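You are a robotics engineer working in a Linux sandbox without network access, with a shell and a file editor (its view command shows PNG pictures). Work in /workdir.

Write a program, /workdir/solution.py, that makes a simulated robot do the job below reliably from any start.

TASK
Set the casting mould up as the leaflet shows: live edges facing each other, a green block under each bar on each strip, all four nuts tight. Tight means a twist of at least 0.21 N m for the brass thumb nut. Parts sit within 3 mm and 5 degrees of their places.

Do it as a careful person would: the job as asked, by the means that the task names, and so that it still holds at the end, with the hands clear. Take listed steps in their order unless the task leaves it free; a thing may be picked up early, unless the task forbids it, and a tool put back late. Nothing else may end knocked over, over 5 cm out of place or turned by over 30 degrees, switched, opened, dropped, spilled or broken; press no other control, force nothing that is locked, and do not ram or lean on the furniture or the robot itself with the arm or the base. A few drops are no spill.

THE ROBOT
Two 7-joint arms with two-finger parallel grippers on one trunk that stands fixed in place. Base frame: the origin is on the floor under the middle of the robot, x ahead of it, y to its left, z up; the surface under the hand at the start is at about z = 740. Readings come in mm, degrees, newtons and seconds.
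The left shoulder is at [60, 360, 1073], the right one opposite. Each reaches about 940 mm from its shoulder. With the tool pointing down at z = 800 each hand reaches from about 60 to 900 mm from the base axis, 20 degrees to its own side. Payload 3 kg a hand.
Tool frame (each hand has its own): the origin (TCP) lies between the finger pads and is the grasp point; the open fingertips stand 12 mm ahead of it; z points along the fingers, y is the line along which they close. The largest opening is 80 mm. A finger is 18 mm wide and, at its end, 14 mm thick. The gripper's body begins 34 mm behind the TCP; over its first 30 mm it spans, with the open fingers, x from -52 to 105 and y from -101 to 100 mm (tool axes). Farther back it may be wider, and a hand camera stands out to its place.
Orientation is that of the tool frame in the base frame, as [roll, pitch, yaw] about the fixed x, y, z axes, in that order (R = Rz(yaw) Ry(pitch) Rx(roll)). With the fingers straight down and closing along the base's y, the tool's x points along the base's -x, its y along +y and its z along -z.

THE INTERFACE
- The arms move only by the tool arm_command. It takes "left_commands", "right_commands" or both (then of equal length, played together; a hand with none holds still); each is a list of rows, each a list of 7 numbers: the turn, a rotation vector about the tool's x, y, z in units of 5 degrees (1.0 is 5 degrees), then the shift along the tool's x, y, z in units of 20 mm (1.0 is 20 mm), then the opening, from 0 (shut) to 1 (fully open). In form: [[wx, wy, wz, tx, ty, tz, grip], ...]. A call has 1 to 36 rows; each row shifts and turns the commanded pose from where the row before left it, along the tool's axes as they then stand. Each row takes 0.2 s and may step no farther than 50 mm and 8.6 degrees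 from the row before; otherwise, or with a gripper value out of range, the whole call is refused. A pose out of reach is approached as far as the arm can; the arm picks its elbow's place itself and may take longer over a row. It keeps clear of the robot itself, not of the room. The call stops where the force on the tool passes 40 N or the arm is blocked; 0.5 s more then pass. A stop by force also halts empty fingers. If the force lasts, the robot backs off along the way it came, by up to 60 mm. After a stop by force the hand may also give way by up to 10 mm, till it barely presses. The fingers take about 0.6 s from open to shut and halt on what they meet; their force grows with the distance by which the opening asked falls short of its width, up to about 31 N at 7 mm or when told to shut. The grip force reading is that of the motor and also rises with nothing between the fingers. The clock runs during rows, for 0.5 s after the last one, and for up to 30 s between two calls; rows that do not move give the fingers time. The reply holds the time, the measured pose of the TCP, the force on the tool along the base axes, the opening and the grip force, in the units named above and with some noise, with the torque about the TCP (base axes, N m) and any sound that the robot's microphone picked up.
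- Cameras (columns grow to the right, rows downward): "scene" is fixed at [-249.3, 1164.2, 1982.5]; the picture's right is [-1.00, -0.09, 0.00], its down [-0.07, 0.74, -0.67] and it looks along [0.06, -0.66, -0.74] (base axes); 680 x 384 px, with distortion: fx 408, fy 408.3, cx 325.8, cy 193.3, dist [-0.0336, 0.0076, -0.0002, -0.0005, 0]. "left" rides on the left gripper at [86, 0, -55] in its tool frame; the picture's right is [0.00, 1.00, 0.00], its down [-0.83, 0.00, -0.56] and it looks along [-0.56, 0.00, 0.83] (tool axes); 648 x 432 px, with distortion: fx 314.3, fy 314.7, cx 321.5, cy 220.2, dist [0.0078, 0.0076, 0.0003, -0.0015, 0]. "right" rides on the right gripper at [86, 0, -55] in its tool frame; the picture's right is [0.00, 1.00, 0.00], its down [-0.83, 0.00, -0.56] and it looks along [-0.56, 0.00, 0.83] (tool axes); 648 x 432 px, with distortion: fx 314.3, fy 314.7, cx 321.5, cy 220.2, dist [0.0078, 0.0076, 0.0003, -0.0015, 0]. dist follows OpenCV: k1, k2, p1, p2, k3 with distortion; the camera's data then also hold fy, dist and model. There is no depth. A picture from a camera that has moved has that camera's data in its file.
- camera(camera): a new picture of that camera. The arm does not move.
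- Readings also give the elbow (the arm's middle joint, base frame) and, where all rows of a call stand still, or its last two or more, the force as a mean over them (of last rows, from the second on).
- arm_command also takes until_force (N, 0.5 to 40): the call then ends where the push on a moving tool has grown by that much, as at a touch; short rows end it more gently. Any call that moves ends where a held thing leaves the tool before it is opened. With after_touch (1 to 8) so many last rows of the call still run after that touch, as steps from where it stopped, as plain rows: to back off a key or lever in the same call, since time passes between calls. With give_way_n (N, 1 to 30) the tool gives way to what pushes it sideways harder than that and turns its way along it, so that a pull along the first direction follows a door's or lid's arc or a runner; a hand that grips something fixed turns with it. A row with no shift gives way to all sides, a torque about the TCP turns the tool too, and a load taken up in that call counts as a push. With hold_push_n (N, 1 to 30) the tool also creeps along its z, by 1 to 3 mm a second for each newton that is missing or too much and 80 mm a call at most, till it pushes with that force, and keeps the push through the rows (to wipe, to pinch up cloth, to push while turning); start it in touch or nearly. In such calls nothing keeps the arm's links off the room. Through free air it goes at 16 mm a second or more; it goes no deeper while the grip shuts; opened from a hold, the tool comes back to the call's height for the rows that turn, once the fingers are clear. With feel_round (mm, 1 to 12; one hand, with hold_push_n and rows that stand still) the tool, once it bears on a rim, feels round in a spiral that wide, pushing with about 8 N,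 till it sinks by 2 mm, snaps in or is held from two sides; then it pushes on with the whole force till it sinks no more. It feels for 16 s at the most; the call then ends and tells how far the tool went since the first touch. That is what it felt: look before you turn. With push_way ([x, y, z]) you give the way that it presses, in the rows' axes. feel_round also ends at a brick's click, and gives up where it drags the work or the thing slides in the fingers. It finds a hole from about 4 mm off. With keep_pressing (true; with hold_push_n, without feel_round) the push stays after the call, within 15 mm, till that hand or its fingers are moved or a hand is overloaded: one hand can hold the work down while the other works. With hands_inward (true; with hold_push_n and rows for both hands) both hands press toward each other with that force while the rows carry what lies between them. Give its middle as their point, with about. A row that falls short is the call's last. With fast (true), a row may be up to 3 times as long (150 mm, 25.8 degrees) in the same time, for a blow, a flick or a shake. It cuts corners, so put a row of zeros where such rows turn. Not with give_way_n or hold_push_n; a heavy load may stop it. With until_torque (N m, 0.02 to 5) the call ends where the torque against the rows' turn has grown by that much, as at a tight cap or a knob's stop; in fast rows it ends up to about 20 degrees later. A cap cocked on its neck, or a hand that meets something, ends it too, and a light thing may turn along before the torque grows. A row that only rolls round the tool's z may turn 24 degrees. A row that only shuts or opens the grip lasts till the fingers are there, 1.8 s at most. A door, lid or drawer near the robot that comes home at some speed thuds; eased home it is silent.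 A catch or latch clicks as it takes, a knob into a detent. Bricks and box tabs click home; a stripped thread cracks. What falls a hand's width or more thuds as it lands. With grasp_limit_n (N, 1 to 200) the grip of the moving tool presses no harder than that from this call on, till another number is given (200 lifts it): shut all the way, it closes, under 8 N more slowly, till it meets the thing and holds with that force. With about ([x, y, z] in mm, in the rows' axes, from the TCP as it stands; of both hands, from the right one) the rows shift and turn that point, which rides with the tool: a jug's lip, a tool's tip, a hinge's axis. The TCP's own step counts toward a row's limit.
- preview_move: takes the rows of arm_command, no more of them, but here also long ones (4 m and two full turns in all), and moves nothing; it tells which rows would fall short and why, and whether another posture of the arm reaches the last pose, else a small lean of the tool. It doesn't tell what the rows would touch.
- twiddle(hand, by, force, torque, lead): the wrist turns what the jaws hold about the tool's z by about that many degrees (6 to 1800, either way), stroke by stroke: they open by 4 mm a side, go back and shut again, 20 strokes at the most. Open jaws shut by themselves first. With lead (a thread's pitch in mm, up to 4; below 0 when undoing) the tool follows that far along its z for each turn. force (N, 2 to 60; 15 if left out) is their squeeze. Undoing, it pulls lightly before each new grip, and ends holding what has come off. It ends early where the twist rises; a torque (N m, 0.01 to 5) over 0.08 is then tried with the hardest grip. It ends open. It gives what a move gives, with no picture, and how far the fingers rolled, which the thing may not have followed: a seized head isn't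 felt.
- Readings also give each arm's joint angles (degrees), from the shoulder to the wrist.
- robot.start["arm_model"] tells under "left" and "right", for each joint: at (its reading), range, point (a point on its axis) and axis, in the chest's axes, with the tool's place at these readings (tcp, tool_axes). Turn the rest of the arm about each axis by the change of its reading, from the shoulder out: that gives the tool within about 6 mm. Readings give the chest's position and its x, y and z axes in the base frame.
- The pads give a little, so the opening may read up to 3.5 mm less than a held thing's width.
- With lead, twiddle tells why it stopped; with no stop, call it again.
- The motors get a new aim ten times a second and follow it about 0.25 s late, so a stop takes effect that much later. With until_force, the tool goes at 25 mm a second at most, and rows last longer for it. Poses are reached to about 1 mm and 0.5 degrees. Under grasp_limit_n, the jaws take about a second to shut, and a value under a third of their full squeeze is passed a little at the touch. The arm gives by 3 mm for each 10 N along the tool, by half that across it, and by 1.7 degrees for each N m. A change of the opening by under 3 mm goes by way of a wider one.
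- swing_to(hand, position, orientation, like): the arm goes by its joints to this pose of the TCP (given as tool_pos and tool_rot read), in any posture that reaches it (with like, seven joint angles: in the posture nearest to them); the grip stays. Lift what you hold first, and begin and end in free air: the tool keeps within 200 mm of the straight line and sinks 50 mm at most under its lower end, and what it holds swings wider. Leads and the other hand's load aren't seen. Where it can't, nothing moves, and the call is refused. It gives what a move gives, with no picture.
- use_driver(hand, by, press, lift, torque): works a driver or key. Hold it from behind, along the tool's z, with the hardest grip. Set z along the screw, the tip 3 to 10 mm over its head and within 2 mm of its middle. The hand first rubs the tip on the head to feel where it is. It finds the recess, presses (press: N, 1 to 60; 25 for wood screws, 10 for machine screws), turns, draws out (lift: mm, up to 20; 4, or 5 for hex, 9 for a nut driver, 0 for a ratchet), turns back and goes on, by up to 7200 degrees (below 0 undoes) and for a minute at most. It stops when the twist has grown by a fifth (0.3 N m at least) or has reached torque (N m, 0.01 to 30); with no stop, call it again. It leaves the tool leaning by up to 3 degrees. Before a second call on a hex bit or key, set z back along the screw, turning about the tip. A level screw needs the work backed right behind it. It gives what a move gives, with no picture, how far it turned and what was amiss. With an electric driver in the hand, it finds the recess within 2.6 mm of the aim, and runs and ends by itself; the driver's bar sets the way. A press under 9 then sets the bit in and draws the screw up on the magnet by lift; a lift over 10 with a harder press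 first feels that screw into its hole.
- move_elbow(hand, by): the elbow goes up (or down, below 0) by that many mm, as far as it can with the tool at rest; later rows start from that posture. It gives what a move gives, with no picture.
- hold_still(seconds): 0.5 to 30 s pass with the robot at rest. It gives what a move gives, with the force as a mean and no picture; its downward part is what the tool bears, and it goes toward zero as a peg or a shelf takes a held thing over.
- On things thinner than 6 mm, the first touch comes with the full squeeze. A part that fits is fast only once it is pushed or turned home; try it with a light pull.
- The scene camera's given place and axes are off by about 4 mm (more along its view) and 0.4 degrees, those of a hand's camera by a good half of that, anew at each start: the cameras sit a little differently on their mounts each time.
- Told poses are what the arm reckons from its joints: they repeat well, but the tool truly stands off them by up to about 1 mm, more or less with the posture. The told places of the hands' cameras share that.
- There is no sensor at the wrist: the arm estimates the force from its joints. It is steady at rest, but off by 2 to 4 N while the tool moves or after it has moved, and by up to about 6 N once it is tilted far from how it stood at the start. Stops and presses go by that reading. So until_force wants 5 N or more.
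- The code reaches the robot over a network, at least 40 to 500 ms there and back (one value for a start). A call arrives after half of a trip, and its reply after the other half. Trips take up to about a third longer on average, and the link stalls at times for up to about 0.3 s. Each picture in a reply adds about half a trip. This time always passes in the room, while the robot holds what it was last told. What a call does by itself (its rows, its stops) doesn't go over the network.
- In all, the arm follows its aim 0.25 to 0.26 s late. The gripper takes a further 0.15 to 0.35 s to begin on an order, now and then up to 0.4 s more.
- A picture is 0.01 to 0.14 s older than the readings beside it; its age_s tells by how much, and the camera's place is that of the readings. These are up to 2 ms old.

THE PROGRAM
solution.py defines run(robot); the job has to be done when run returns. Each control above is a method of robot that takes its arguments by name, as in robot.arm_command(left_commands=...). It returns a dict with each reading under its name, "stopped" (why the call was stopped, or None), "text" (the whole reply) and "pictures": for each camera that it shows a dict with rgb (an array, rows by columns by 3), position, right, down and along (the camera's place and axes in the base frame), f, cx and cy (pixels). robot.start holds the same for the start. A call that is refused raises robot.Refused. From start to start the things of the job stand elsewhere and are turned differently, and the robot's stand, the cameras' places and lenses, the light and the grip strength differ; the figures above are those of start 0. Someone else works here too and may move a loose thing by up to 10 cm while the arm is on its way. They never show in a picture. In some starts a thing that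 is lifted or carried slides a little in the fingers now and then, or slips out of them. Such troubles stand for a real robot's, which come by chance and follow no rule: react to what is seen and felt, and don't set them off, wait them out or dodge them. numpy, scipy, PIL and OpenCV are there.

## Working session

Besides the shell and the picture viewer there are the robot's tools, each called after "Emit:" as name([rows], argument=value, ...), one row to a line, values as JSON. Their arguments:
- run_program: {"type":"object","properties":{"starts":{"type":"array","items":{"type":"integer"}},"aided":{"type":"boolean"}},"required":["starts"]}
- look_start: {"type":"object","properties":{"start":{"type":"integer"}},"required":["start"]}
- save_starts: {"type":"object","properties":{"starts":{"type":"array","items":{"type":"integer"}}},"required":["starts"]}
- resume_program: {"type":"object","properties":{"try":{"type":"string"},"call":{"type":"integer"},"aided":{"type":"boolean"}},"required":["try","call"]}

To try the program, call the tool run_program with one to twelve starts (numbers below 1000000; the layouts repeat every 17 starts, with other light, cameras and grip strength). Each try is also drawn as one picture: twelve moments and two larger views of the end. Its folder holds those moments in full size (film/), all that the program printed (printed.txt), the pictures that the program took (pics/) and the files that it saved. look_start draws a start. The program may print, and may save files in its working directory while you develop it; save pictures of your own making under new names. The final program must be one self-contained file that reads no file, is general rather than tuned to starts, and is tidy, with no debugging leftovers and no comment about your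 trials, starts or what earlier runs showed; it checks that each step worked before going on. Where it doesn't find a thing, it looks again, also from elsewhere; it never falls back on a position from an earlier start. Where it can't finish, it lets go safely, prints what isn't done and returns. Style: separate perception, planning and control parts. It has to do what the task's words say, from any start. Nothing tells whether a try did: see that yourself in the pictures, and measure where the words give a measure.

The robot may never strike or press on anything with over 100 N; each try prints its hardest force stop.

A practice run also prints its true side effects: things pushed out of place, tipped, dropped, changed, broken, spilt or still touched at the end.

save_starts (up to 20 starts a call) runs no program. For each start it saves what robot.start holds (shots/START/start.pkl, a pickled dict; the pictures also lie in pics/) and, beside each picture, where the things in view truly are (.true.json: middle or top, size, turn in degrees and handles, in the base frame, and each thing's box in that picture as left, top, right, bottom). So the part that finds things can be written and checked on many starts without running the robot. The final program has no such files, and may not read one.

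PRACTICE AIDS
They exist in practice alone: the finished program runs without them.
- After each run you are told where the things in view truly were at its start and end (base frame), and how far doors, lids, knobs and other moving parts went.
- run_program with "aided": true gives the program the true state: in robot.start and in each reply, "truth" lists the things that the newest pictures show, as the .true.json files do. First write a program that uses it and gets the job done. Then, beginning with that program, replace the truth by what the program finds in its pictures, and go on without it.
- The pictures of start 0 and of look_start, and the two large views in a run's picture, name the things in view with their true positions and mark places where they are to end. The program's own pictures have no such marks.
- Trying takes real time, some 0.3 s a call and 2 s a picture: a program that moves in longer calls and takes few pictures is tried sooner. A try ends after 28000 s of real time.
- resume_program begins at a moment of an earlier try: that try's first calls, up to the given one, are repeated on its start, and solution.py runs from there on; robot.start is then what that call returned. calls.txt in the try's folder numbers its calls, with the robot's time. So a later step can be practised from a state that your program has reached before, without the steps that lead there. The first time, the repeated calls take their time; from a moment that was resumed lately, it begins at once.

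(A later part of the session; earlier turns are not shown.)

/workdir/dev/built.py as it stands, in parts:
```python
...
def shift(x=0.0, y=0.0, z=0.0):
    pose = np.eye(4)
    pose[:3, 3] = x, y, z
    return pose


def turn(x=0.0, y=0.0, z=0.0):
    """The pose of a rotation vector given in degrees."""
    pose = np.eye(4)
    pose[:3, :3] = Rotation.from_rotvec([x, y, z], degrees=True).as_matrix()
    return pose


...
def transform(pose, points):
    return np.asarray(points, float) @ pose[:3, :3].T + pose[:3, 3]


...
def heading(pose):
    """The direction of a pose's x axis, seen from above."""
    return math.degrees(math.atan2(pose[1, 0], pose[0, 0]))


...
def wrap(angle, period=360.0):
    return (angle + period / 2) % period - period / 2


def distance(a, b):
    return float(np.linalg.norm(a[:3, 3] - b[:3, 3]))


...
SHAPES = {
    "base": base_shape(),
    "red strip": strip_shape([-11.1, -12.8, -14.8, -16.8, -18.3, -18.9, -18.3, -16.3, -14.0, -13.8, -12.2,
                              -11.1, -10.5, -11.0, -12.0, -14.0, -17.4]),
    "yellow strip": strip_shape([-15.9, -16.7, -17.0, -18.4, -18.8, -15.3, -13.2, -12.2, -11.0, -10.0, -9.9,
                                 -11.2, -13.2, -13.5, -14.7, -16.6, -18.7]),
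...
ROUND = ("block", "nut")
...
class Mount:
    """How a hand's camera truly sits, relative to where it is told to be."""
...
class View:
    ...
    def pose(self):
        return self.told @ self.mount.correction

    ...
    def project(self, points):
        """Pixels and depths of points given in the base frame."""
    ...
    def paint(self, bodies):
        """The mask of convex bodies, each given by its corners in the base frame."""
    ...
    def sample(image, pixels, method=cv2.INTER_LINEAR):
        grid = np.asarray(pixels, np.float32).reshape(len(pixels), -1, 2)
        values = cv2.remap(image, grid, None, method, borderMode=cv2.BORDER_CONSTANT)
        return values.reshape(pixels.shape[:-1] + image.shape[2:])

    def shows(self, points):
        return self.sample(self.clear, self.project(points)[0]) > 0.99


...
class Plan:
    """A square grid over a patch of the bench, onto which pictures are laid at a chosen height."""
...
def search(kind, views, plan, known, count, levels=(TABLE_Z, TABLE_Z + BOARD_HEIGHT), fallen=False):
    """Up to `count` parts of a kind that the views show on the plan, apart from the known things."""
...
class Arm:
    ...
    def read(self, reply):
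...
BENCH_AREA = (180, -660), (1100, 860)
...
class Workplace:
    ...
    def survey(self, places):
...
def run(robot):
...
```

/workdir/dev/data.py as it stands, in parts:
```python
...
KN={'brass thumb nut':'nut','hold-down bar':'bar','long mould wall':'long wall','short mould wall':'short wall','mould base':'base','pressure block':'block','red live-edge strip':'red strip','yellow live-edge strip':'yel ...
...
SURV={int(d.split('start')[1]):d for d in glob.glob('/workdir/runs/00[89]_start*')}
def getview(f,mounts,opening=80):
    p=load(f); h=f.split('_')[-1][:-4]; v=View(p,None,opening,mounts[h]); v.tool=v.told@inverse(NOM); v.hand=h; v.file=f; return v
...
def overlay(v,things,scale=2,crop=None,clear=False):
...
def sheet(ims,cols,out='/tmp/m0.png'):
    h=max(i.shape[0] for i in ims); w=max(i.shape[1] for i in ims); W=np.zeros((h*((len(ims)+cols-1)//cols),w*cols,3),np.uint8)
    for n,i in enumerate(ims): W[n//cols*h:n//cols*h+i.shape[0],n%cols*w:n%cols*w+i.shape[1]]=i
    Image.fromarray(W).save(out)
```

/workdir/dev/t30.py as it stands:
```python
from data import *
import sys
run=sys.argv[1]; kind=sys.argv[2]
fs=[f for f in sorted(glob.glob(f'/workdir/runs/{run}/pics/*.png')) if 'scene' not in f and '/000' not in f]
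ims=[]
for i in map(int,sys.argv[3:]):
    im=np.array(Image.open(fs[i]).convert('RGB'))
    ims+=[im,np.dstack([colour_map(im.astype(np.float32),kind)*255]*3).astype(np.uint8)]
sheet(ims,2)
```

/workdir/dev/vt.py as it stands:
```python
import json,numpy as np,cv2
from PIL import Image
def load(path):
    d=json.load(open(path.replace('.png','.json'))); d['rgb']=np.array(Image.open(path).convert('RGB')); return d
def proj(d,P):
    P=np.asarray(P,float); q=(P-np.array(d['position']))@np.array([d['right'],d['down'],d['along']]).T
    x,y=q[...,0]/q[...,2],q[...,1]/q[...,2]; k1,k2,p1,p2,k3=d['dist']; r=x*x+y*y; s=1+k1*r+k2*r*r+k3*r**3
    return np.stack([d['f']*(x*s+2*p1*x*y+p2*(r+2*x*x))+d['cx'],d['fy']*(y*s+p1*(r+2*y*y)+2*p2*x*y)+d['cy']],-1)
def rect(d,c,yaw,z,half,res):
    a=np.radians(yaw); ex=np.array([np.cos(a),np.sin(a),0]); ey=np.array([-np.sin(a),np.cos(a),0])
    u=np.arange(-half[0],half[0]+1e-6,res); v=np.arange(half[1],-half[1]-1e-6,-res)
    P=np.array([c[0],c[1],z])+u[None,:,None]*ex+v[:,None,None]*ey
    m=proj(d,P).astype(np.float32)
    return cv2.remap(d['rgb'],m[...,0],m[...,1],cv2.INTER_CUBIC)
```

View /tmp/m0.png

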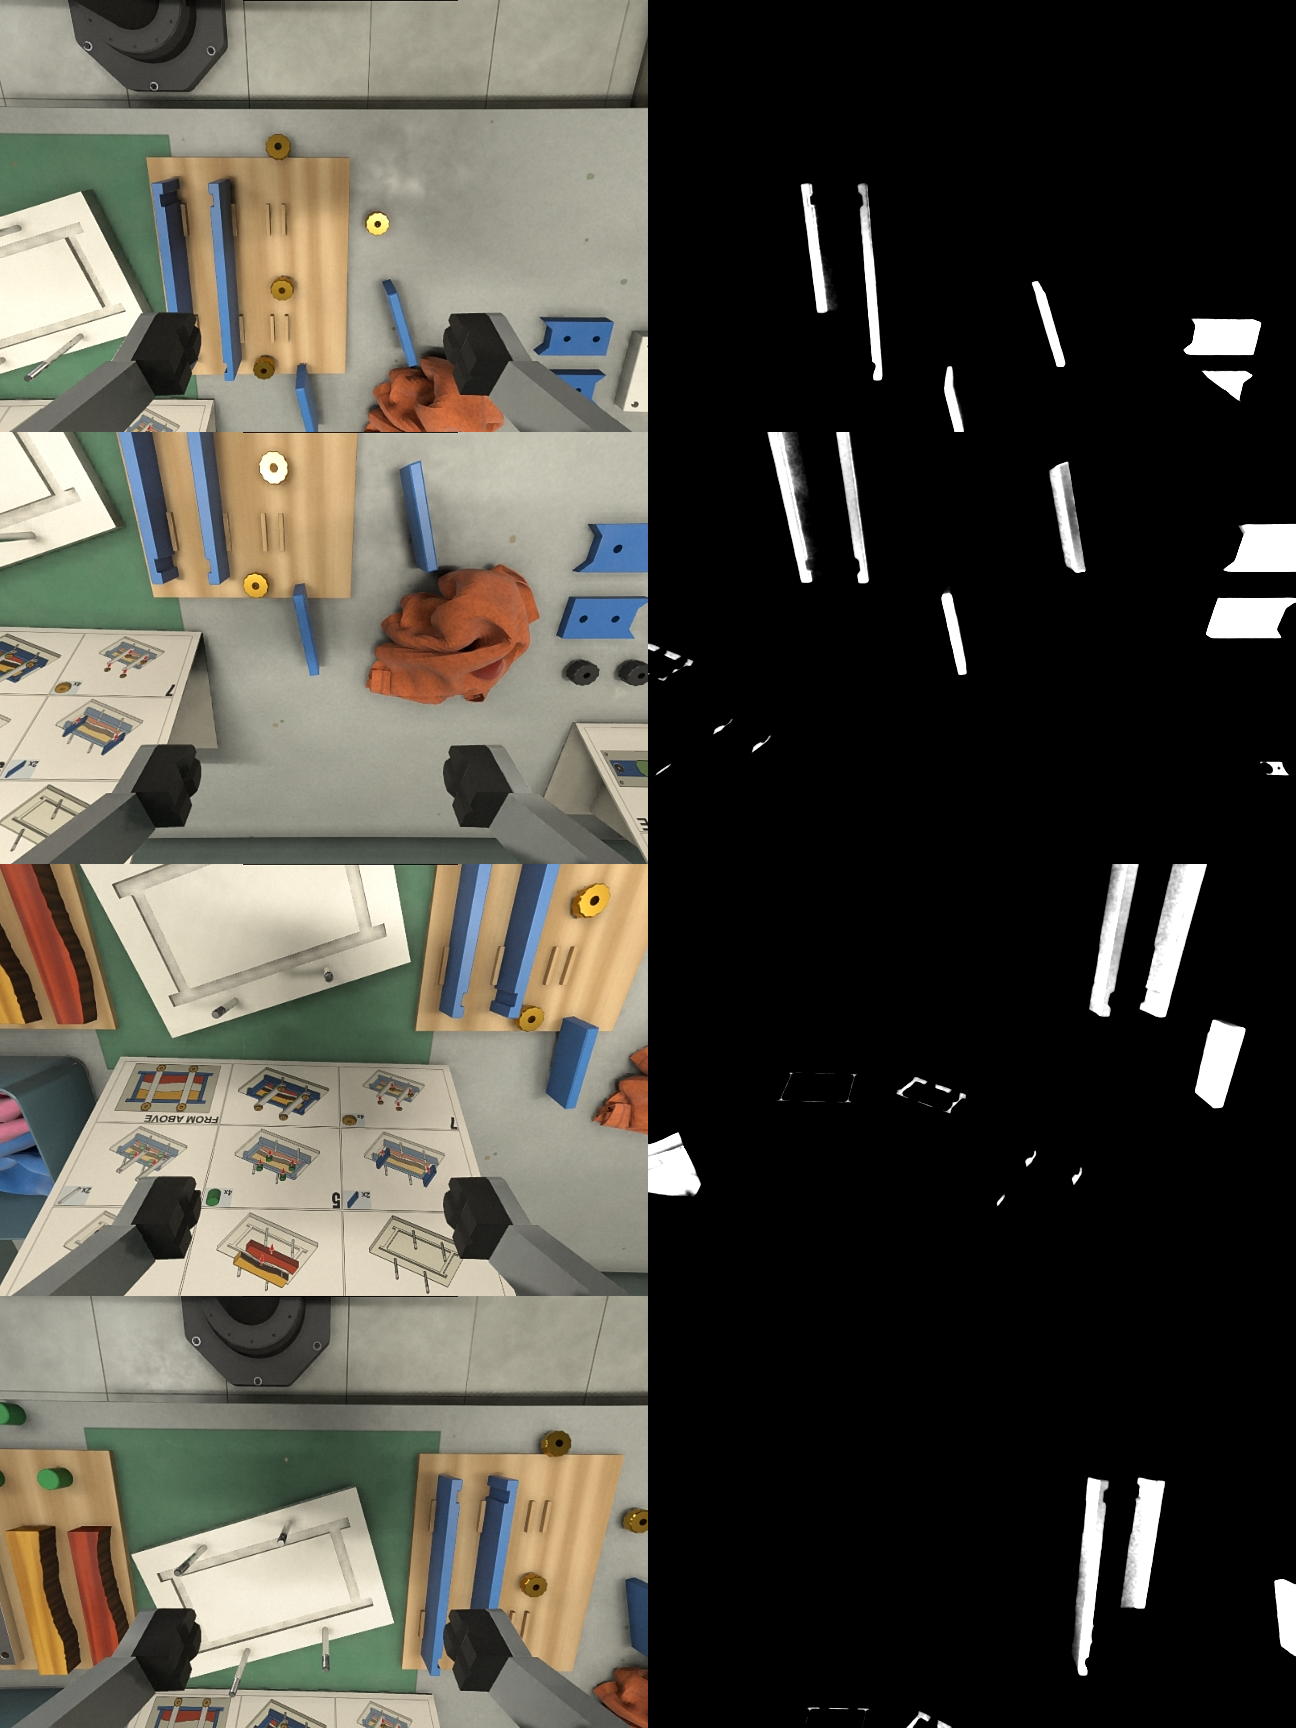

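```bash
cd /workdir/dev && cat > tsur.py <<'E'
"""survey detection on the pictures of recorded full runs"""
import sys,pickle,zlib,time
from data import *
COUNT={'long wall':2,'short wall':2,'red strip':1,'yellow strip':1,'bar':2,'block':4,'nut':4}
RUNS=sorted(os.path.basename(d) for d in glob.glob('/workdir/runs/03[1-9]_start*'))
def truth(layout):
    T=[]
    if layout in SURV: return survey_truth(json.load(open(SURV[layout]+'/truth.json')))
    return None
def survey_truth(L):
    T=[]
    for t in L:
        if t['name'] in KN:
            P=shift(*t['centre'])@turn(z=t['yaw']); k=KN[t['name']]
            if k=='base': P[2,3]=758
            T.append((k,P,t['tilt']))
    return T
def load_run(run,count=8):
    st=pickle.loads(zlib.decompress(open(sorted(glob.glob(f'/workdir/runs/{run}/state_*.bin'))[0],'rb').read()))
    mounts={h:Mount(c,True) for h,(a,g,c) in st['arms'].items()}
    fs=[f for f in sorted(glob.glob(f'/workdir/runs/{run}/pics/*.png')) if 'scene' not in f and '/000' not in f]
    vs=[getview(f,mounts) for f in fs[:count]]
    T=truth(int(run.split('start')[1])%17)
    if T is None: T=[(k,P,0) for k,P,*_ in st['parts']]+[('base',st['base'],0)]
    return vs,T,st
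def one(run):
    vs,T,st=load_run(run); out=[f'== {run}']; known=[('base',st['base'])]; plan=Plan(*BENCH_AREA,3.0)
    for k,n in COUNT.items():
        if KINDS and k not in KINDS:
            known+=[(kk,P) for kk,P,_ in T if kk==k]; continue
        fs=search(k,vs,plan,known,n+1); line=f' {k[:7]}:'
        for i,f in enumerate(fs):
            c=[(distance(f.pose,P),wrap(heading(f.pose)-heading(P),360 if k in('long wall','red strip','yellow strip') else 180),tl) for kk,P,tl in T if kk==k]
            d,a,tl=min(c) if c else (999,0,0)
            line+=(' ||' if i==n else ' ')+(f'{f.score:.2f}'+(f'(d{d:.0f})' if d>3 else '')+(f'(a{a:.0f})' if k not in ROUND and abs(a)>3 else '') if d<30 else f'F{f.score:.2f}@{f.pose[:3,3].round().astype(int)}')
        if len(fs)<n: line+=' MISSING'
        known+=[(k,f.pose) for f in fs[:n]]
        out.append(line)
    return ''.join(out)
KINDS=[k for k in os.environ.get('K','').split(',') if k]
if __name__=='__main__':
    from multiprocessing import Pool
    rs=[r for r in RUNS if len(sys.argv)<2 or any(r.endswith('start'+a) for a in sys.argv[1:])]
    with Pool(2) as p:
        for o in p.imap(one,rs): print(o,flush=True)
E
time python3 tsur.py
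```

```text
== 031_start21 long wa: 0.56 0.53 short w: 0.93 0.65 red str: 0.71 yellow : 0.87 bar: 0.89 0.86 ||F0.54@[ 999 -158  747] block: 0.98 0.93 0.90 0.84 nut: 0.91 0.89 0.87 0.87
== 031_start23 long wa: 0.68 0.65 short w: 0.74 0.67 red str: 0.78 yellow : 0.90 bar: 0.96 0.91 ||F0.63@[ 877 -485  747] block: 0.94 0.93 0.93 0.91 nut: 0.90(d4) F0.79@[272 439 748] 0.79 0.57
== 031_start25 long wa: 0.58 0.55 short w: 0.77 0.53 red str: 0.74 yellow : 0.78 bar: 0.83 0.72 ||F0.58@[ 868 -476  755] block: 0.87(d4) 0.82 0.79 0.73 nut: 0.89 0.86 0.80 0.75
== 031_start27 long wa: 0.75 0.70(d5) short w: 0.95(d6) 0.79 red str: 0.92 yellow : 0.93 bar: 0.87 0.85 ||F0.48@[255 471 746] block: 0.97 0.96 0.92(d4) 0.92 nut: 0.91(d4) 0.88 0.86(d3) 0.80
== 031_start28 long wa: 0.82 0.78 short w: 0.97 0.79 red str: 0.83 yellow : 0.81 bar: 0.83 0.76 ||F0.52@[ 900 -495  755] block: 0.93 0.84 0.74 0.74 nut: 0.92 F0.89@[458 303 755] 0.88 0.87
== 031_start29 long wa: 0.75 0.50(d4) short w: 0.91 0.89 red str: 0.89 yellow : 0.97 bar: 0.95 0.95 ||F0.51@[581 751 754] block: 0.96 0.93 0.91 0.91(d5) nut: 0.94 F0.92@[388 499 747] 0.89 0.88
== 031_start31 long wa: 0.61 0.59 short w: 0.73 MISSING red str: 0.86 yellow : 0.96 bar: 0.97 0.97 ||F0.70@[ 886 -485  756] block: 0.97 0.94(d5) 0.84 0.78 ||F0.73@[959 -55 751] nut: 0.91 0.88 0.88 0.86
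== 031_start32 long wa: 0.82 0.63 short w: 0.82 0.77 red str: 0.93 yellow : 0.96 bar: 0.92 0.73 ||F0.60@[247 111 755] block: 0.96 0.94 0.91 0.86(d6) nut: F0.96@[382 253 746] 0.95 0.94 0.72
== 032_start23 long wa: 0.70 0.67 short w: 0.70 0.69 red str: 0.86 yellow : 0.94 bar: 0.97 0.89 ||F0.59@[ 842 -466  759] block: 0.94 0.93 0.93 0.91 nut: 0.88(d5) F0.82@[272 439 748] 0.81 0.55
== 032_start34 long wa: 0.69 0.59 short w: 0.81 0.48 red str: 0.94 yellow : 0.91 bar: 0.97 0.96 ||F0.63@[729 753 759] block: 0.97 0.96 0.93 0.89 nut: 0.91 0.80 0.79 0.78
== 032_start35 long wa: 0.64 0.45 short w: 0.60 0.57 red str: 0.92 yellow : 0.70 bar: 0.94 0.77 ||F0.60@[ 849 -519  744] block: 0.93 0.70 0.69 0.68 nut: 0.79 0.76 F0.74@[444 372 756] 0.67
== 032_start36 long wa: 0.68 0.59 short w: 0.83 MISSING red str: 0.91 yellow : 0.96 bar: 0.90 0.89 ||F0.59@[728 705 754] block: 0.97 0.97 0.96 0.95 ||F0.38@[1076  -29  760] nut: 0.95 0.91 0.87 0.87
== 032_start37 long wa: 0.51 0.49 short w: 0.93(d3) 0.46 red str: 0.90 yellow : 0.95 bar: 0.87 0.86 ||F0.57@[ 849 -479  748] block: 0.96 0.93 0.91 0.85 nut: F0.88@[503 489 746] 0.85 0.80 0.75
== 032_start39 long wa: 0.34 MISSING short w: 0.53(d5) 0.51(d4) ||F0.40@[482 345 770] red str: 0.60(d4) yellow : 0.60 bar: 0.71 0.69 ||F0.65@[ 854 -423  759] block: 0.81 0.79 0.58 0.56 nut: 0.70(d4) 0.63(d3) 0.53(d3) 0.44(d3)
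== 032_start41 long wa: 0.52 0.50 short w: 0.93 0.52 red str: 0.53(d8)(a179) yellow : 0.93 bar: 0.87 0.79 ||F0.51@[681 794 751] block: 0.92 0.92 0.91 0.91 nut: 0.94 0.93 0.83 0.80
== 032_start43 long wa: 0.66 0.61 short w: 0.89 0.77 red str: 0.76 yellow : 0.91 bar: 0.83 0.80 ||F0.63@[ 878 -406  755] block: 0.98 0.89 0.83 0.76 nut: 0.95(d8) 0.94 F0.92@[727 538 747] 0.82
== 032_start44 long wa: 0.76 0.74 ||F0.33@[536 630 769] short w: 0.95 0.93(d5) red str: 0.82 yellow : 0.93 bar: 0.85 0.77 ||F0.39@[263 219 753] block: 0.93 0.83 0.83 0.78 nut: 0.96 0.93(d4) 0.90 0.83 ||F0.51@[1010  295  754]
== 032_start46 long wa: 0.42 0.35 short w: 0.80 0.62 red str: 0.93 yellow : 0.56 bar: F0.54@[604 850 755] F0.51@[604 816 758] ||F0.49@[584 755 750] block: 0.93 0.86(d11) 0.77 0.71 nut: 0.92 F0.90@[386 499 747] 0.86 0.81
== 032_start47 long wa: 0.77 0.67 ||F0.35@[819 482 761] short w: 0.91 0.88 red str: 0.87 yellow : 0.96 bar: 0.98 0.94 ||F0.51@[659 852 759] block: 0.97 0.94 0.91 0.76 nut: 0.92 0.91 0.90 0.80
== 032_start50 long wa: 0.72 0.69 short w: 0.71 0.60 red str: 0.94 yellow : 0.95 bar: 0.97 0.90 ||F0.55@[679 787 757] block: 0.96 0.96 0.93 0.92 nut: 0.93 0.92 0.92 0.86
real	3m4.357s
user	5m32.973s
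sys	0m29.682s
```

```bash
cd /workdir/dev && cat > t31.py <<'E'
from tsur import *
# colour statistics of wall faces and of the background, per run
for run in RUNS:
    vs,T,st=load_run(run); I=[];G=[];O=[]
    for v in vs:
        sm=cv2.GaussianBlur(v.rgb,(0,0),0.7); r,g,b=np.log(np.maximum(sm+6,4)).transpose(2,0,1); w,y=r-g,g-b
        m=v.paint([transform(P,s.corners) for k,P,_ in T if k.endswith('wall') for s in SHAPES[k].solids])
        inner=(cv2.erode(m,np.ones((5,5),np.uint8))*v.clear)>0
        I.append(np.c_[w[inner],y[inner],sm[...,1][inner]])
        grey=np.hypot(w,y)<0.2; G.append((np.median(w[grey]),np.median(y[grey])))
    I=np.concatenate(I); G=np.array(G)
    dark=I[I[:,2]<np.percentile(I[:,2],25)]
    print(run,'grey',G.mean(0),G.std(0),'wall y',np.percentile(I[:,1],[5,50,80,90,97]),'w',np.percentile(I[:,0],[5,50,80,90,97]),'dark',np.median(dark,0))
E
python3 t31.py
```

```text
031_start21 grey [-0.05 -0.03] [0.01 0.01] wall y [-0.5  -0.42 -0.36 -0.31 -0.21] w [-0.5  -0.34 -0.23 -0.16 -0.05] dark [-0.27 -0.42 37.43]
031_start23 grey [-0.03  0.01] [0.02 0.01] wall y [-0.42 -0.35 -0.3  -0.22 -0.08] w [-0.47 -0.29 -0.16 -0.09  0.01] dark [-0.18 -0.34 42.6 ]
031_start25 grey [-0.03  0.02] [0.01 0.01] wall y [-0.4  -0.34 -0.28 -0.22 -0.09] w [-0.44 -0.28 -0.18 -0.12 -0.02] dark [-0.21 -0.33 42.3 ]
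031_start27 grey [-0.06 -0.03] [0.01 0.01] wall y [-0.46 -0.39 -0.31 -0.26 -0.16] w [-0.53 -0.36 -0.28 -0.21 -0.09] dark [-0.34 -0.35 63.76]
031_start28 grey [-0.07 -0.03] [0.01 0.01] wall y [-0.47 -0.41 -0.36 -0.31 -0.23] w [-0.67 -0.44 -0.36 -0.32 -0.2 ] dark [-0.62 -0.39 48.73]
031_start29 grey [-0.05  0.  ] [0.01 0.01] wall y [-0.45 -0.36 -0.28 -0.21 -0.07] w [-0.53 -0.37 -0.23 -0.17 -0.01] dark [-0.29 -0.31 38.49]
031_start31 grey [-0.02  0.03] [0.01 0.01] wall y [-0.4  -0.33 -0.28 -0.22 -0.13] w [-0.46 -0.29 -0.19 -0.14 -0.07] dark [-0.2  -0.31 41.43]
031_start32 grey [0.01 0.05] [0.01 0.02] wall y [-0.38 -0.31 -0.25 -0.22 -0.15] w [-0.42 -0.28 -0.19 -0.16 -0.07] dark [-0.23 -0.28 46.34]
032_start23 grey [-0.03  0.01] [0.02 0.01] wall y [-0.42 -0.35 -0.3  -0.21 -0.07] w [-0.47 -0.29 -0.16 -0.09  0.01] dark [-0.18 -0.34 42.73]
032_start34 grey [-0.03 -0.01] [0.01 0.01] wall y [-0.48 -0.38 -0.33 -0.26 -0.18] w [-0.46 -0.3  -0.2  -0.14 -0.04] dark [-0.2  -0.38 34.04]
032_start35 grey [-0.04 -0.01] [0.02 0.01] wall y [-0.43 -0.35 -0.26 -0.18 -0.02] w [-0.45 -0.3  -0.17 -0.08  0.04] dark [-0.2  -0.28 40.  ]
032_start36 grey [0.01 0.04] [0.02 0.02] wall y [-0.39 -0.31 -0.25 -0.19 -0.09] w [-0.42 -0.23 -0.14 -0.09  0.02] dark [-0.15 -0.28 42.32]
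032_start37 grey [0.01 0.04] [0.01 0.01] wall y [-0.38 -0.31 -0.24 -0.16 -0.05] w [-0.4  -0.24 -0.11 -0.05  0.05] dark [-0.12 -0.28 44.28]
032_start39 grey [-0.01  0.07] [0.03 0.02] wall y [-0.36 -0.28 -0.2  -0.11  0.13] w [-0.46 -0.26 -0.13 -0.04  0.1 ] dark [-0.35 -0.32 38.22]
032_start41 grey [0.01 0.05] [0.01 0.01] wall y [-0.39 -0.32 -0.26 -0.19 -0.02] w [-0.42 -0.26 -0.13 -0.07  0.07] dark [-0.17 -0.3  40.91]
032_start43 grey [-0.04 -0.03] [0.01 0.01] wall y [-0.46 -0.4  -0.35 -0.29 -0.15] w [-0.48 -0.34 -0.26 -0.13 -0.01] dark [-0.29 -0.39 59.01]
032_start44 grey [-0.01  0.01] [0.01 0.01] wall y [-0.41 -0.35 -0.27 -0.21 -0.14] w [-0.47 -0.3  -0.23 -0.17 -0.05] dark [-0.27 -0.32 58.36]
032_start46 grey [0.09 0.08] [0.06 0.02] wall y [-0.37 -0.28 -0.19 -0.14 -0.01] w [-0.39 -0.2  -0.1  -0.04  0.12] dark [-0.11 -0.21 40.91]
032_start47 grey [-0.05 -0.01] [0.01 0.01] wall y [-0.45 -0.36 -0.3  -0.23 -0.11] w [-0.49 -0.33 -0.24 -0.18 -0.03] dark [-0.24 -0.29 42.04]
032_start50 grey [-0.02  0.  ] [0.01 0.01] wall y [-0.42 -0.35 -0.31 -0.26 -0.14] w [-0.43 -0.28 -0.18 -0.12 -0.03] dark [-0.23 -0.35 49.72]
```

```bash
cd /workdir/dev && grep -h " cal \|\] cal" ../runs/03[12]_*/printed.txt | awk '{$1="";print}' | paste - - | cut -c1-200; cat > t32.py <<'E'
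from tsur import *
run=sys.argv[1]; vs,T,st=load_run(run,14); B=[P for k,P,_ in T if k=='base'][0]; print(B[:3,3],heading(B),st['base'][:3,3])
sheet([overlay(v,[('base',st['base'])],scale=1.5) for v in vs[8:14]],2)
E
python3 t32.py 032_start39
```

```text
 cal right True [826.4 2. 758. ] h-90.6 t0.0 [ 0.4 0.9 0.1 0.1 -0. -0.1]	 cal left True [826.4 1.5 758. ] h-90.5 t0.1 [ 0.4 -0.5 0.2 0.1 -0. -0. ]
 cal right True [435.9 72.6 757.6] h-21.8 t0.1 [ 0.7 1.3 -1. -0.3 0. -0.1]	 cal left True [435.6 73.5 757.9] h-21.6 t0.1 [ 1.1 2.1 -0. -0.2 -0. 0.1]
 cal right True [518.6 33. 757.6] h-85.0 t0.1 [-1.6 1.2 2.4 0.1 0.3 -0.3]	 cal left True [519.7 33.8 758.3] h-85.3 t0.1 [-1.3 0.2 -1.3 0. -0. -0. ]
 cal right True [483.7 194.5 758.4] h-92.4 t0.0 [ 0.2 -3.2 -2. 0. -0.1 0. ]	 cal left True [483.9 195.5 757.9] h-92.4 t0.0 [-0.7 1.8 -2.9 0. -0.1 0.1]
 cal right True [458. 99. 757.2] h-91.5 t0.0 [ 4.4 -1.3 1. -0.1 -0.1 0.2]	 cal left True [457.9 99.2 758.3] h-91.2 t0.0 [-0.2 -0.8 -2.5 -0. -0. -0. ]
 cal right True [471.9 28.6 758.2] h-90.3 t0.1 [-1.1 0.6 2.6 -0.3 0.2 0. ]	 cal left True [472.7 28.2 757.8] h-90.4 t0.0 [ 0.9 1.8 -1.7 0.2 -0.3 0. ]
 cal right True [587.3 19.2 757.6] h-90.5 t0.1 [ 1.8 -0.1 -0.9 0. -0. 0. ]	 cal left True [589.1 19. 757.8] h-90.2 t0.1 [-2.7 -0.5 2.9 -0.2 0.3 -0.3]
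 cal right True [580.9 -75.5 756.9] h-92.9 t0.0 [ 0.2 0.6 2.1 -0.1 -0.1 -0. ]	 cal left True [582.5 -76.3 757.3] h-92.7 t0.0 [-1.9 -1.5 -0.1 0.3 0.5 0.2]
 cal right True [435.8 72.8 757.1] h-21.8 t0.1 [ 0.6 1.2 -0.6 -0.3 0. -0.1]	 cal left True [435.6 73.5 758.3] h-21.6 t0.1 [ 1.1 2.2 -0.3 -0.2 -0. 0.1]
 cal right True [630.5 51.2 757.7] h-89.1 t0.0 [-0.1 -0.7 4. -0.2 0.1 0.3]	 cal left True [631.2 52.2 758.4] h-89.1 t0.0 [ 3.4 0.4 -3.8 0.1 -0.4 -0.1]
 cal right True [533.8 -26.3 758.2] h-90.4 t0.1 [-0.5 0.5 6.1 -0. 0.2 0.2]	 cal left True [531.6 -27.5 758. ] h-90.3 t0.1 [-0.1 0.1 -0.2 -0.2 -0.1 0.1]
 cal right True [634.6 -6.4 758.4] h-92.6 t0.1 [-0.8 2.4 -1.8 -0.1 -0.4 0.3]	 cal left True [634.7 -5.5 757.6] h-92.3 t0.1 [ 0.8 3.8 -0.7 -0.1 0.1 -0. ]
 cal right True [527.2 27.1 757.8] h-88.8 t0.0 [ 1.2 1.4 1.5 -0. 0.1 -0.1]	 cal left True [528. 26.9 757.6] h-89.2 t0.1 [ 2.2 0.9 1.6 -0.1 -0.3 0.1]
 cal right True [574.4 130. 758.6] h-73.1 t0.1 [ 1.9 -0.1 -0.7 -0.2 -0.4 0.1]	 cal left True [572.3 131.5 758.8] h-73.3 t0.2 [ 1.6 0.5 0.8 -0. -0.3 0.5]
 cal right True [529.7 81.7 758.5] h-12.9 t0.1 [ 0.1 0.3 2.5 -0.1 0.1 0.1]	 cal left True [530.4 79.8 757.6] h-12.8 t0.1 [-1.6 0.3 -2.2 0.3 0.2 0.2]
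 cal right True [553.2 175. 757.3] h-91.9 t0.0 [ 0.9 -0.8 0.9 0.3 0. -0. ]	 cal left True [552.2 174.6 757.9] h-91.9 t0.1 [ 2.1 0.8 -0.6 -0.1 -0. 0.2]
 cal right True [482.7 193.9 757.6] h-92.4 t0.1 [-0.5 1.2 2.4 -0. -0. 0.1]	 cal left True [483.9 195.2 757.3] h-92.2 t0.0 [-2.4 -1. -3.3 -0. 0. -0. ]
 cal right True [471.7 28.1 758. ] h-90.4 t0.0 [ 0.1 0.9 -2. 0.1 0.1 0. ]	 cal left True [472. 27.3 757. ] h-90.1 t0.1 [-1.4 -0.1 2.5 0.2 0.2 -0.2]
 cal right True [494.4 39.2 757.9] h-82.9 t0.1 [-0.6 0.3 -4.7 0.1 -0.1 0.1]	 cal left True [493.4 39.5 758.9] h-82.9 t0.0 [-0.2 3.5 -2.1 -0.3 0.2 0.1]
 cal right True [594. 80.1 758.4] h-92.9 t0.1 [ 1.2 0.1 -0.6 0.1 0.1 0. ]	 cal left True [593.7 80.9 757.8] h-93.2 t0.1 [ 1.3 0.1 1.8 -0.3 0.1 -0.1]
[573. 130. 758.] 107.0 [572.32 131.5  758.8 ]
```

View /tmp/m0.png

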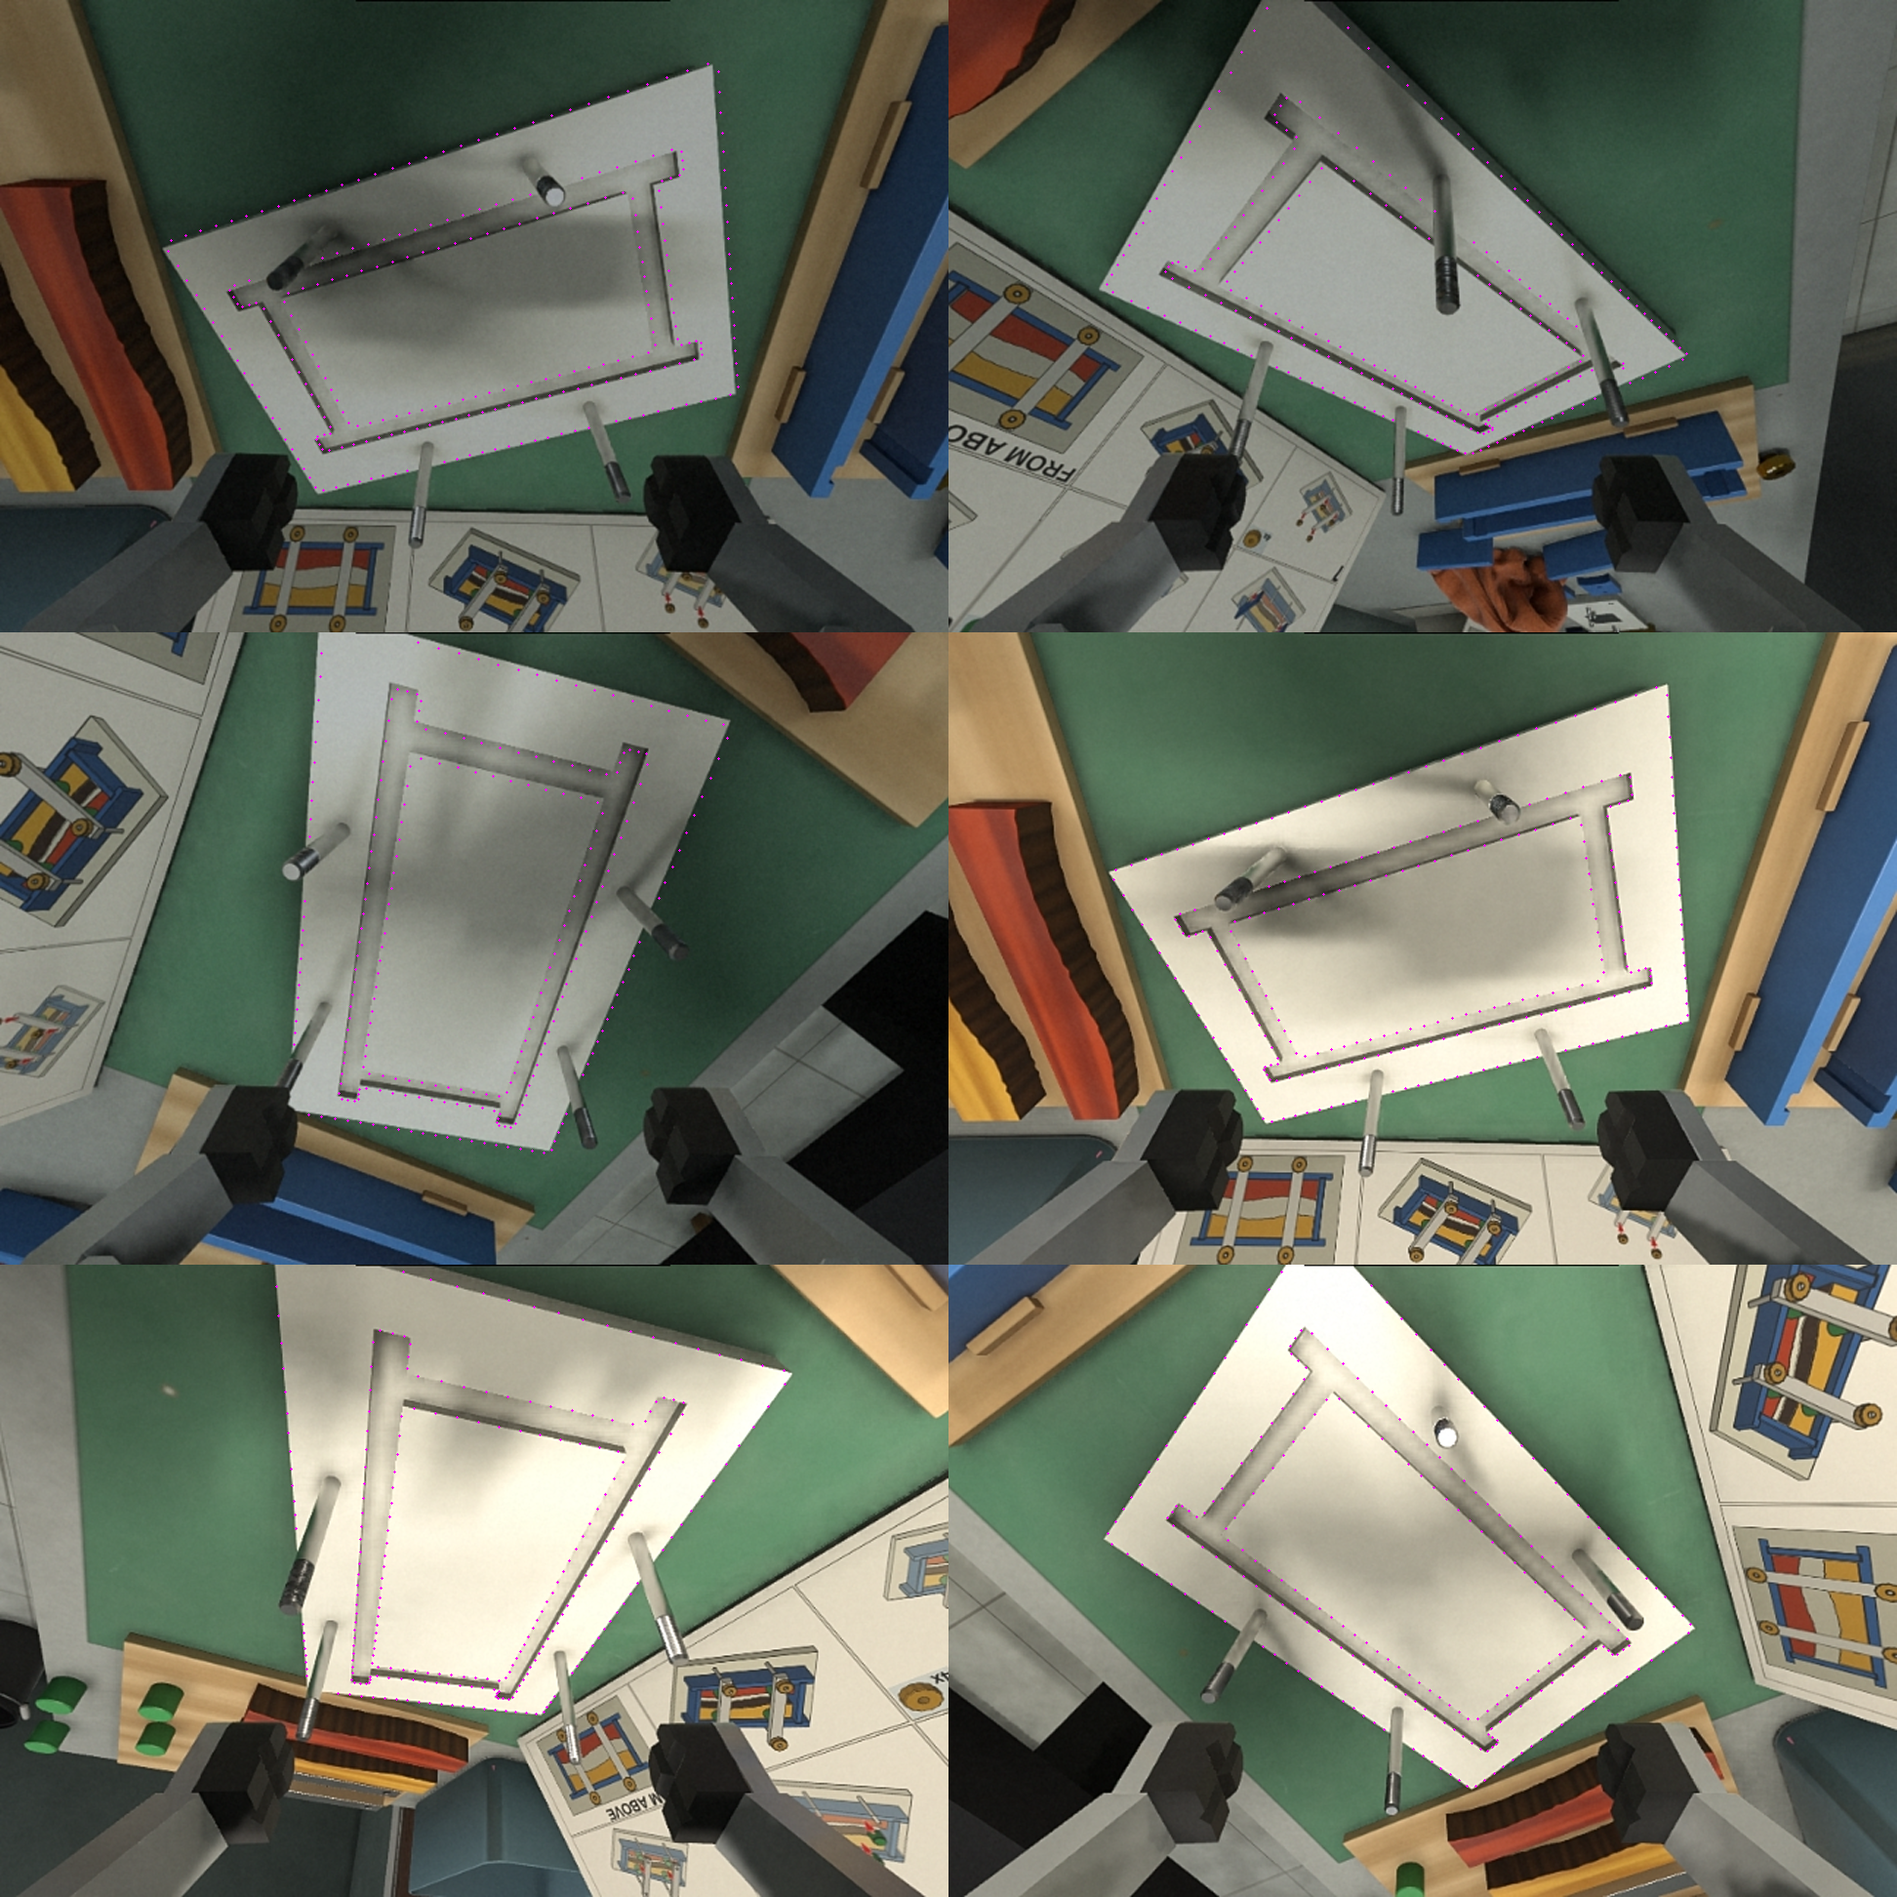

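```bash
cd /workdir/dev && cat > t33.py <<'E'
from tsur import *
def cast(views):
    px=np.concatenate([cv2.GaussianBlur(v.rgb,(0,0),1.5)[::4,::4].reshape(-1,3) for v in views]); px=px[(px.min(1)>50)&(px.max(1)<245)]
    sh=-np.diff(np.log(px+6),axis=1); c=np.zeros(2)
    for r in (.3,.15,.1,.1):
        near=np.linalg.norm(sh-c,axis=1)<r; c=np.median(sh[near],0)
    return c,np.median(px[near,1]),near.mean()
for run in RUNS:
    vs,T,st=load_run(run,14); B=st['base']; s=run
    for h in ('left','right'):
        c,l,f=cast([v for v in vs[:8] if v.hand==h]); 
        P=transform(B,np.array([[x,y,0] for x in range(-130,131,20) for y in (-88,-30,0,30,88)],float))
        W=np.concatenate([v.sample(v.rgb,v.project(P)[0])[v.shows(P)] for v in vs[8:] if v.hand==h]); 
        l2=np.median(W[:,1]); W=W[W.max(1)<250]
        s+=f' | {h[0]} {c} L{l:.0f} f{f:.2f} base {np.median(-np.diff(np.log(W+6),axis=1),0)} L{l2:.0f}'
    print(s)
for L in sorted(SURV):
    vs,m,T=survey(L); print(L,[ (cast([v for v in vs[:8] if v.hand==h])[:2]) for h in ('left','right')])
E
python3 t33.py; python3 t30.py 032_start36 "short wall" 0 1 2
```

```text
031_start21 | l [-0.03 -0.03] L144 f0.83 base [-0.01 -0.01] L217 | r [-0.06 -0.04] L130 f0.78 base [-0.03 -0.02] L198
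031_start23 | l [-0.02 -0.01] L142 f0.66 base [0.01 0.01] L196 | r [-0.05  0.01] L141 f0.61 base [-0.02  0.03] L197
031_start25 | l [-0.04  0.02] L159 f0.70 base [-0.01  0.04] L216 | r [-0.04  0.02] L130 f0.65 base [-0.02  0.03] L186
031_start27 | l [-0.07 -0.04] L154 f0.63 base [-0.05 -0.01] L203 | r [-0.06 -0.03] L132 f0.65 base [-0.04 -0.01] L176
031_start28 | l [-0.07 -0.04] L140 f0.67 base [-0.05 -0.02] L199 | r [-0.08 -0.03] L137 f0.62 base [-0.06 -0.02] L191
031_start29 | l [-0.05 -0.01] L143 f0.69 base [-0.03  0.02] L189 | r [-0.06  0.  ] L108 f0.70 base [-0.05  0.02] L177
031_start31 | l [-0.04  0.02] L152 f0.73 base [-0.01  0.05] L191 | r [-0.02  0.03] L149 f0.65 base [-0.    0.06] L214
031_start32 | l [-0.    0.03] L146 f0.75 base [0.02 0.06] L194 | r [0.02 0.07] L161 f0.63 base [0.04 0.09] L232
032_start23 | l [-0.02 -0.01] L142 f0.66 base [0.01 0.01] L194 | r [-0.05  0.01] L141 f0.61 base [-0.02  0.03] L198
032_start34 | l [-0.04 -0.02] L133 f0.75 base [-0.01  0.  ] L168 | r [-0.03 -0.01] L139 f0.68 base [-0.  0.] L210
032_start35 | l [-0.03  0.  ] L140 f0.72 base [-0.    0.03] L186 | r [-0.06 -0.02] L153 f0.60 base [-0.04 -0.  ] L211
032_start36 | l [-0.01  0.02] L161 f0.74 base [0.01 0.05] L235 | r [0.02 0.05] L145 f0.67 base [0.03 0.06] L212
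032_start37 | l [0.01 0.04] L154 f0.69 base [0.04 0.07] L236 | r [0.   0.04] L134 f0.64 base [0.02 0.07] L199
032_start39 | l [0.01 0.09] L160 f0.67 base [0.03 0.11] L219 | r [-0.04  0.04] L93 f0.80 base [-0.02  0.06] L157
032_start41 | l [0.   0.05] L147 f0.69 base [0.02 0.07] L190 | r [0.01 0.05] L126 f0.68 base [0.03 0.07] L176
032_start43 | l [-0.05 -0.04] L155 f0.64 base [-0.03 -0.01] L220 | r [-0.03 -0.03] L154 f0.65 base [-0.01 -0.01] L219
032_start44 | l [-0.02  0.01] L139 f0.64 base [-0.    0.03] L193 | r [-0.01  0.01] L162 f0.56 base [0.01 0.04] L243
032_start46 | l [0.03 0.06] L144 f0.69 base [0.05 0.08] L201 | r [0.17 0.12] L128 f0.62 base [0.18 0.14] L181
032_start47 | l [-0.06 -0.02] L136 f0.70 base [-0.03  0.01] L185 | r [-0.04 -0.01] L136 f0.61 base [-0.02  0.01] L210
032_start50 | l [-0.03 -0.01] L172 f0.68 base [-0.01  0.02] L229 | r [-0.02  0.01] L159 f0.66 base [0.01 0.03] L212
1 [(array([-0.07, -0.03], dtype=float32), np.float32(154.12268)), (array([-0.08, -0.01], dtype=float32), np.float32(154.23343))]
2 [(array([-0.01,  0.02], dtype=float32), np.float32(127.12479)), (array([-0.01,  0.01], dtype=float32), np.float32(134.38045))]
3 [(array([-0.  ,  0.06], dtype=float32), np.float32(140.19589)), (array([-0.03,  0.07], dtype=float32), np.float32(145.31723))]
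4 [(array([-0.02,  0.01], dtype=float32), np.float32(136.39264)), (array([-0.03,  0.01], dtype=float32), np.float32(144.9046))]
5 [(array([-0.  ,  0.02], dtype=float32), np.float32(147.89288)), (array([0.01, 0.02], dtype=float32), np.float32(121.82093))]
6 [(array([-0.04, -0.01], dtype=float32), np.float32(158.54756)), (array([-0.07, -0.03], dtype=float32), np.float32(148.3693))]
7 [(array([-0.05, -0.02], dtype=float32), np.float32(135.9106)), (array([-0.06, -0.02], dtype=float32), np.float32(155.70364))]
8 [(array([-0.02,  0.02], dtype=float32), np.float32(164.67615)), (array([-0.  ,  0.02], dtype=float32), np.float32(155.32791))]
9 [(array([-0.05,  0.02], dtype=float32), np.float32(166.64406)), (array([-0.05,  0.02], dtype=float32), np.float32(160.78741))]
10 [(array([0.01, 0.04], dtype=float32), np.float32(132.04489)), (array([-0.05,  0.02], dtype=float32), np.float32(121.11432))]
11 [(array([0.  , 0.02], dtype=float32), np.float32(145.57446)), (array([0.02, 0.04], dtype=float32), np.float32(158.23401))]
12 [(array([-0.07, -0.04], dtype=float32), np.float32(144.09785)), (array([-0.08, -0.04], dtype=float32), np.float32(123.38546))]
13 [(array([-0.04,  0.02], dtype=float32), np.float32(129.55699)), (array([-0.02,  0.02], dtype=float32), np.float32(139.58801))]
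14 [(array([-0.03,  0.02], dtype=float32), np.float32(125.6949)), (array([-0.01,  0.04], dtype=float32), np.float32(171.07872))]
15 [(array([-0.05,  0.  ], dtype=float32), np.float32(162.24962)), (array([-0.03, -0.  ], dtype=float32), np.float32(155.28421))]
16 [(array([-0.02, -0.02], dtype=float32), np.float32(146.36151)), (array([-0.05, -0.03], dtype=float32), np.float32(131.54593))]
```

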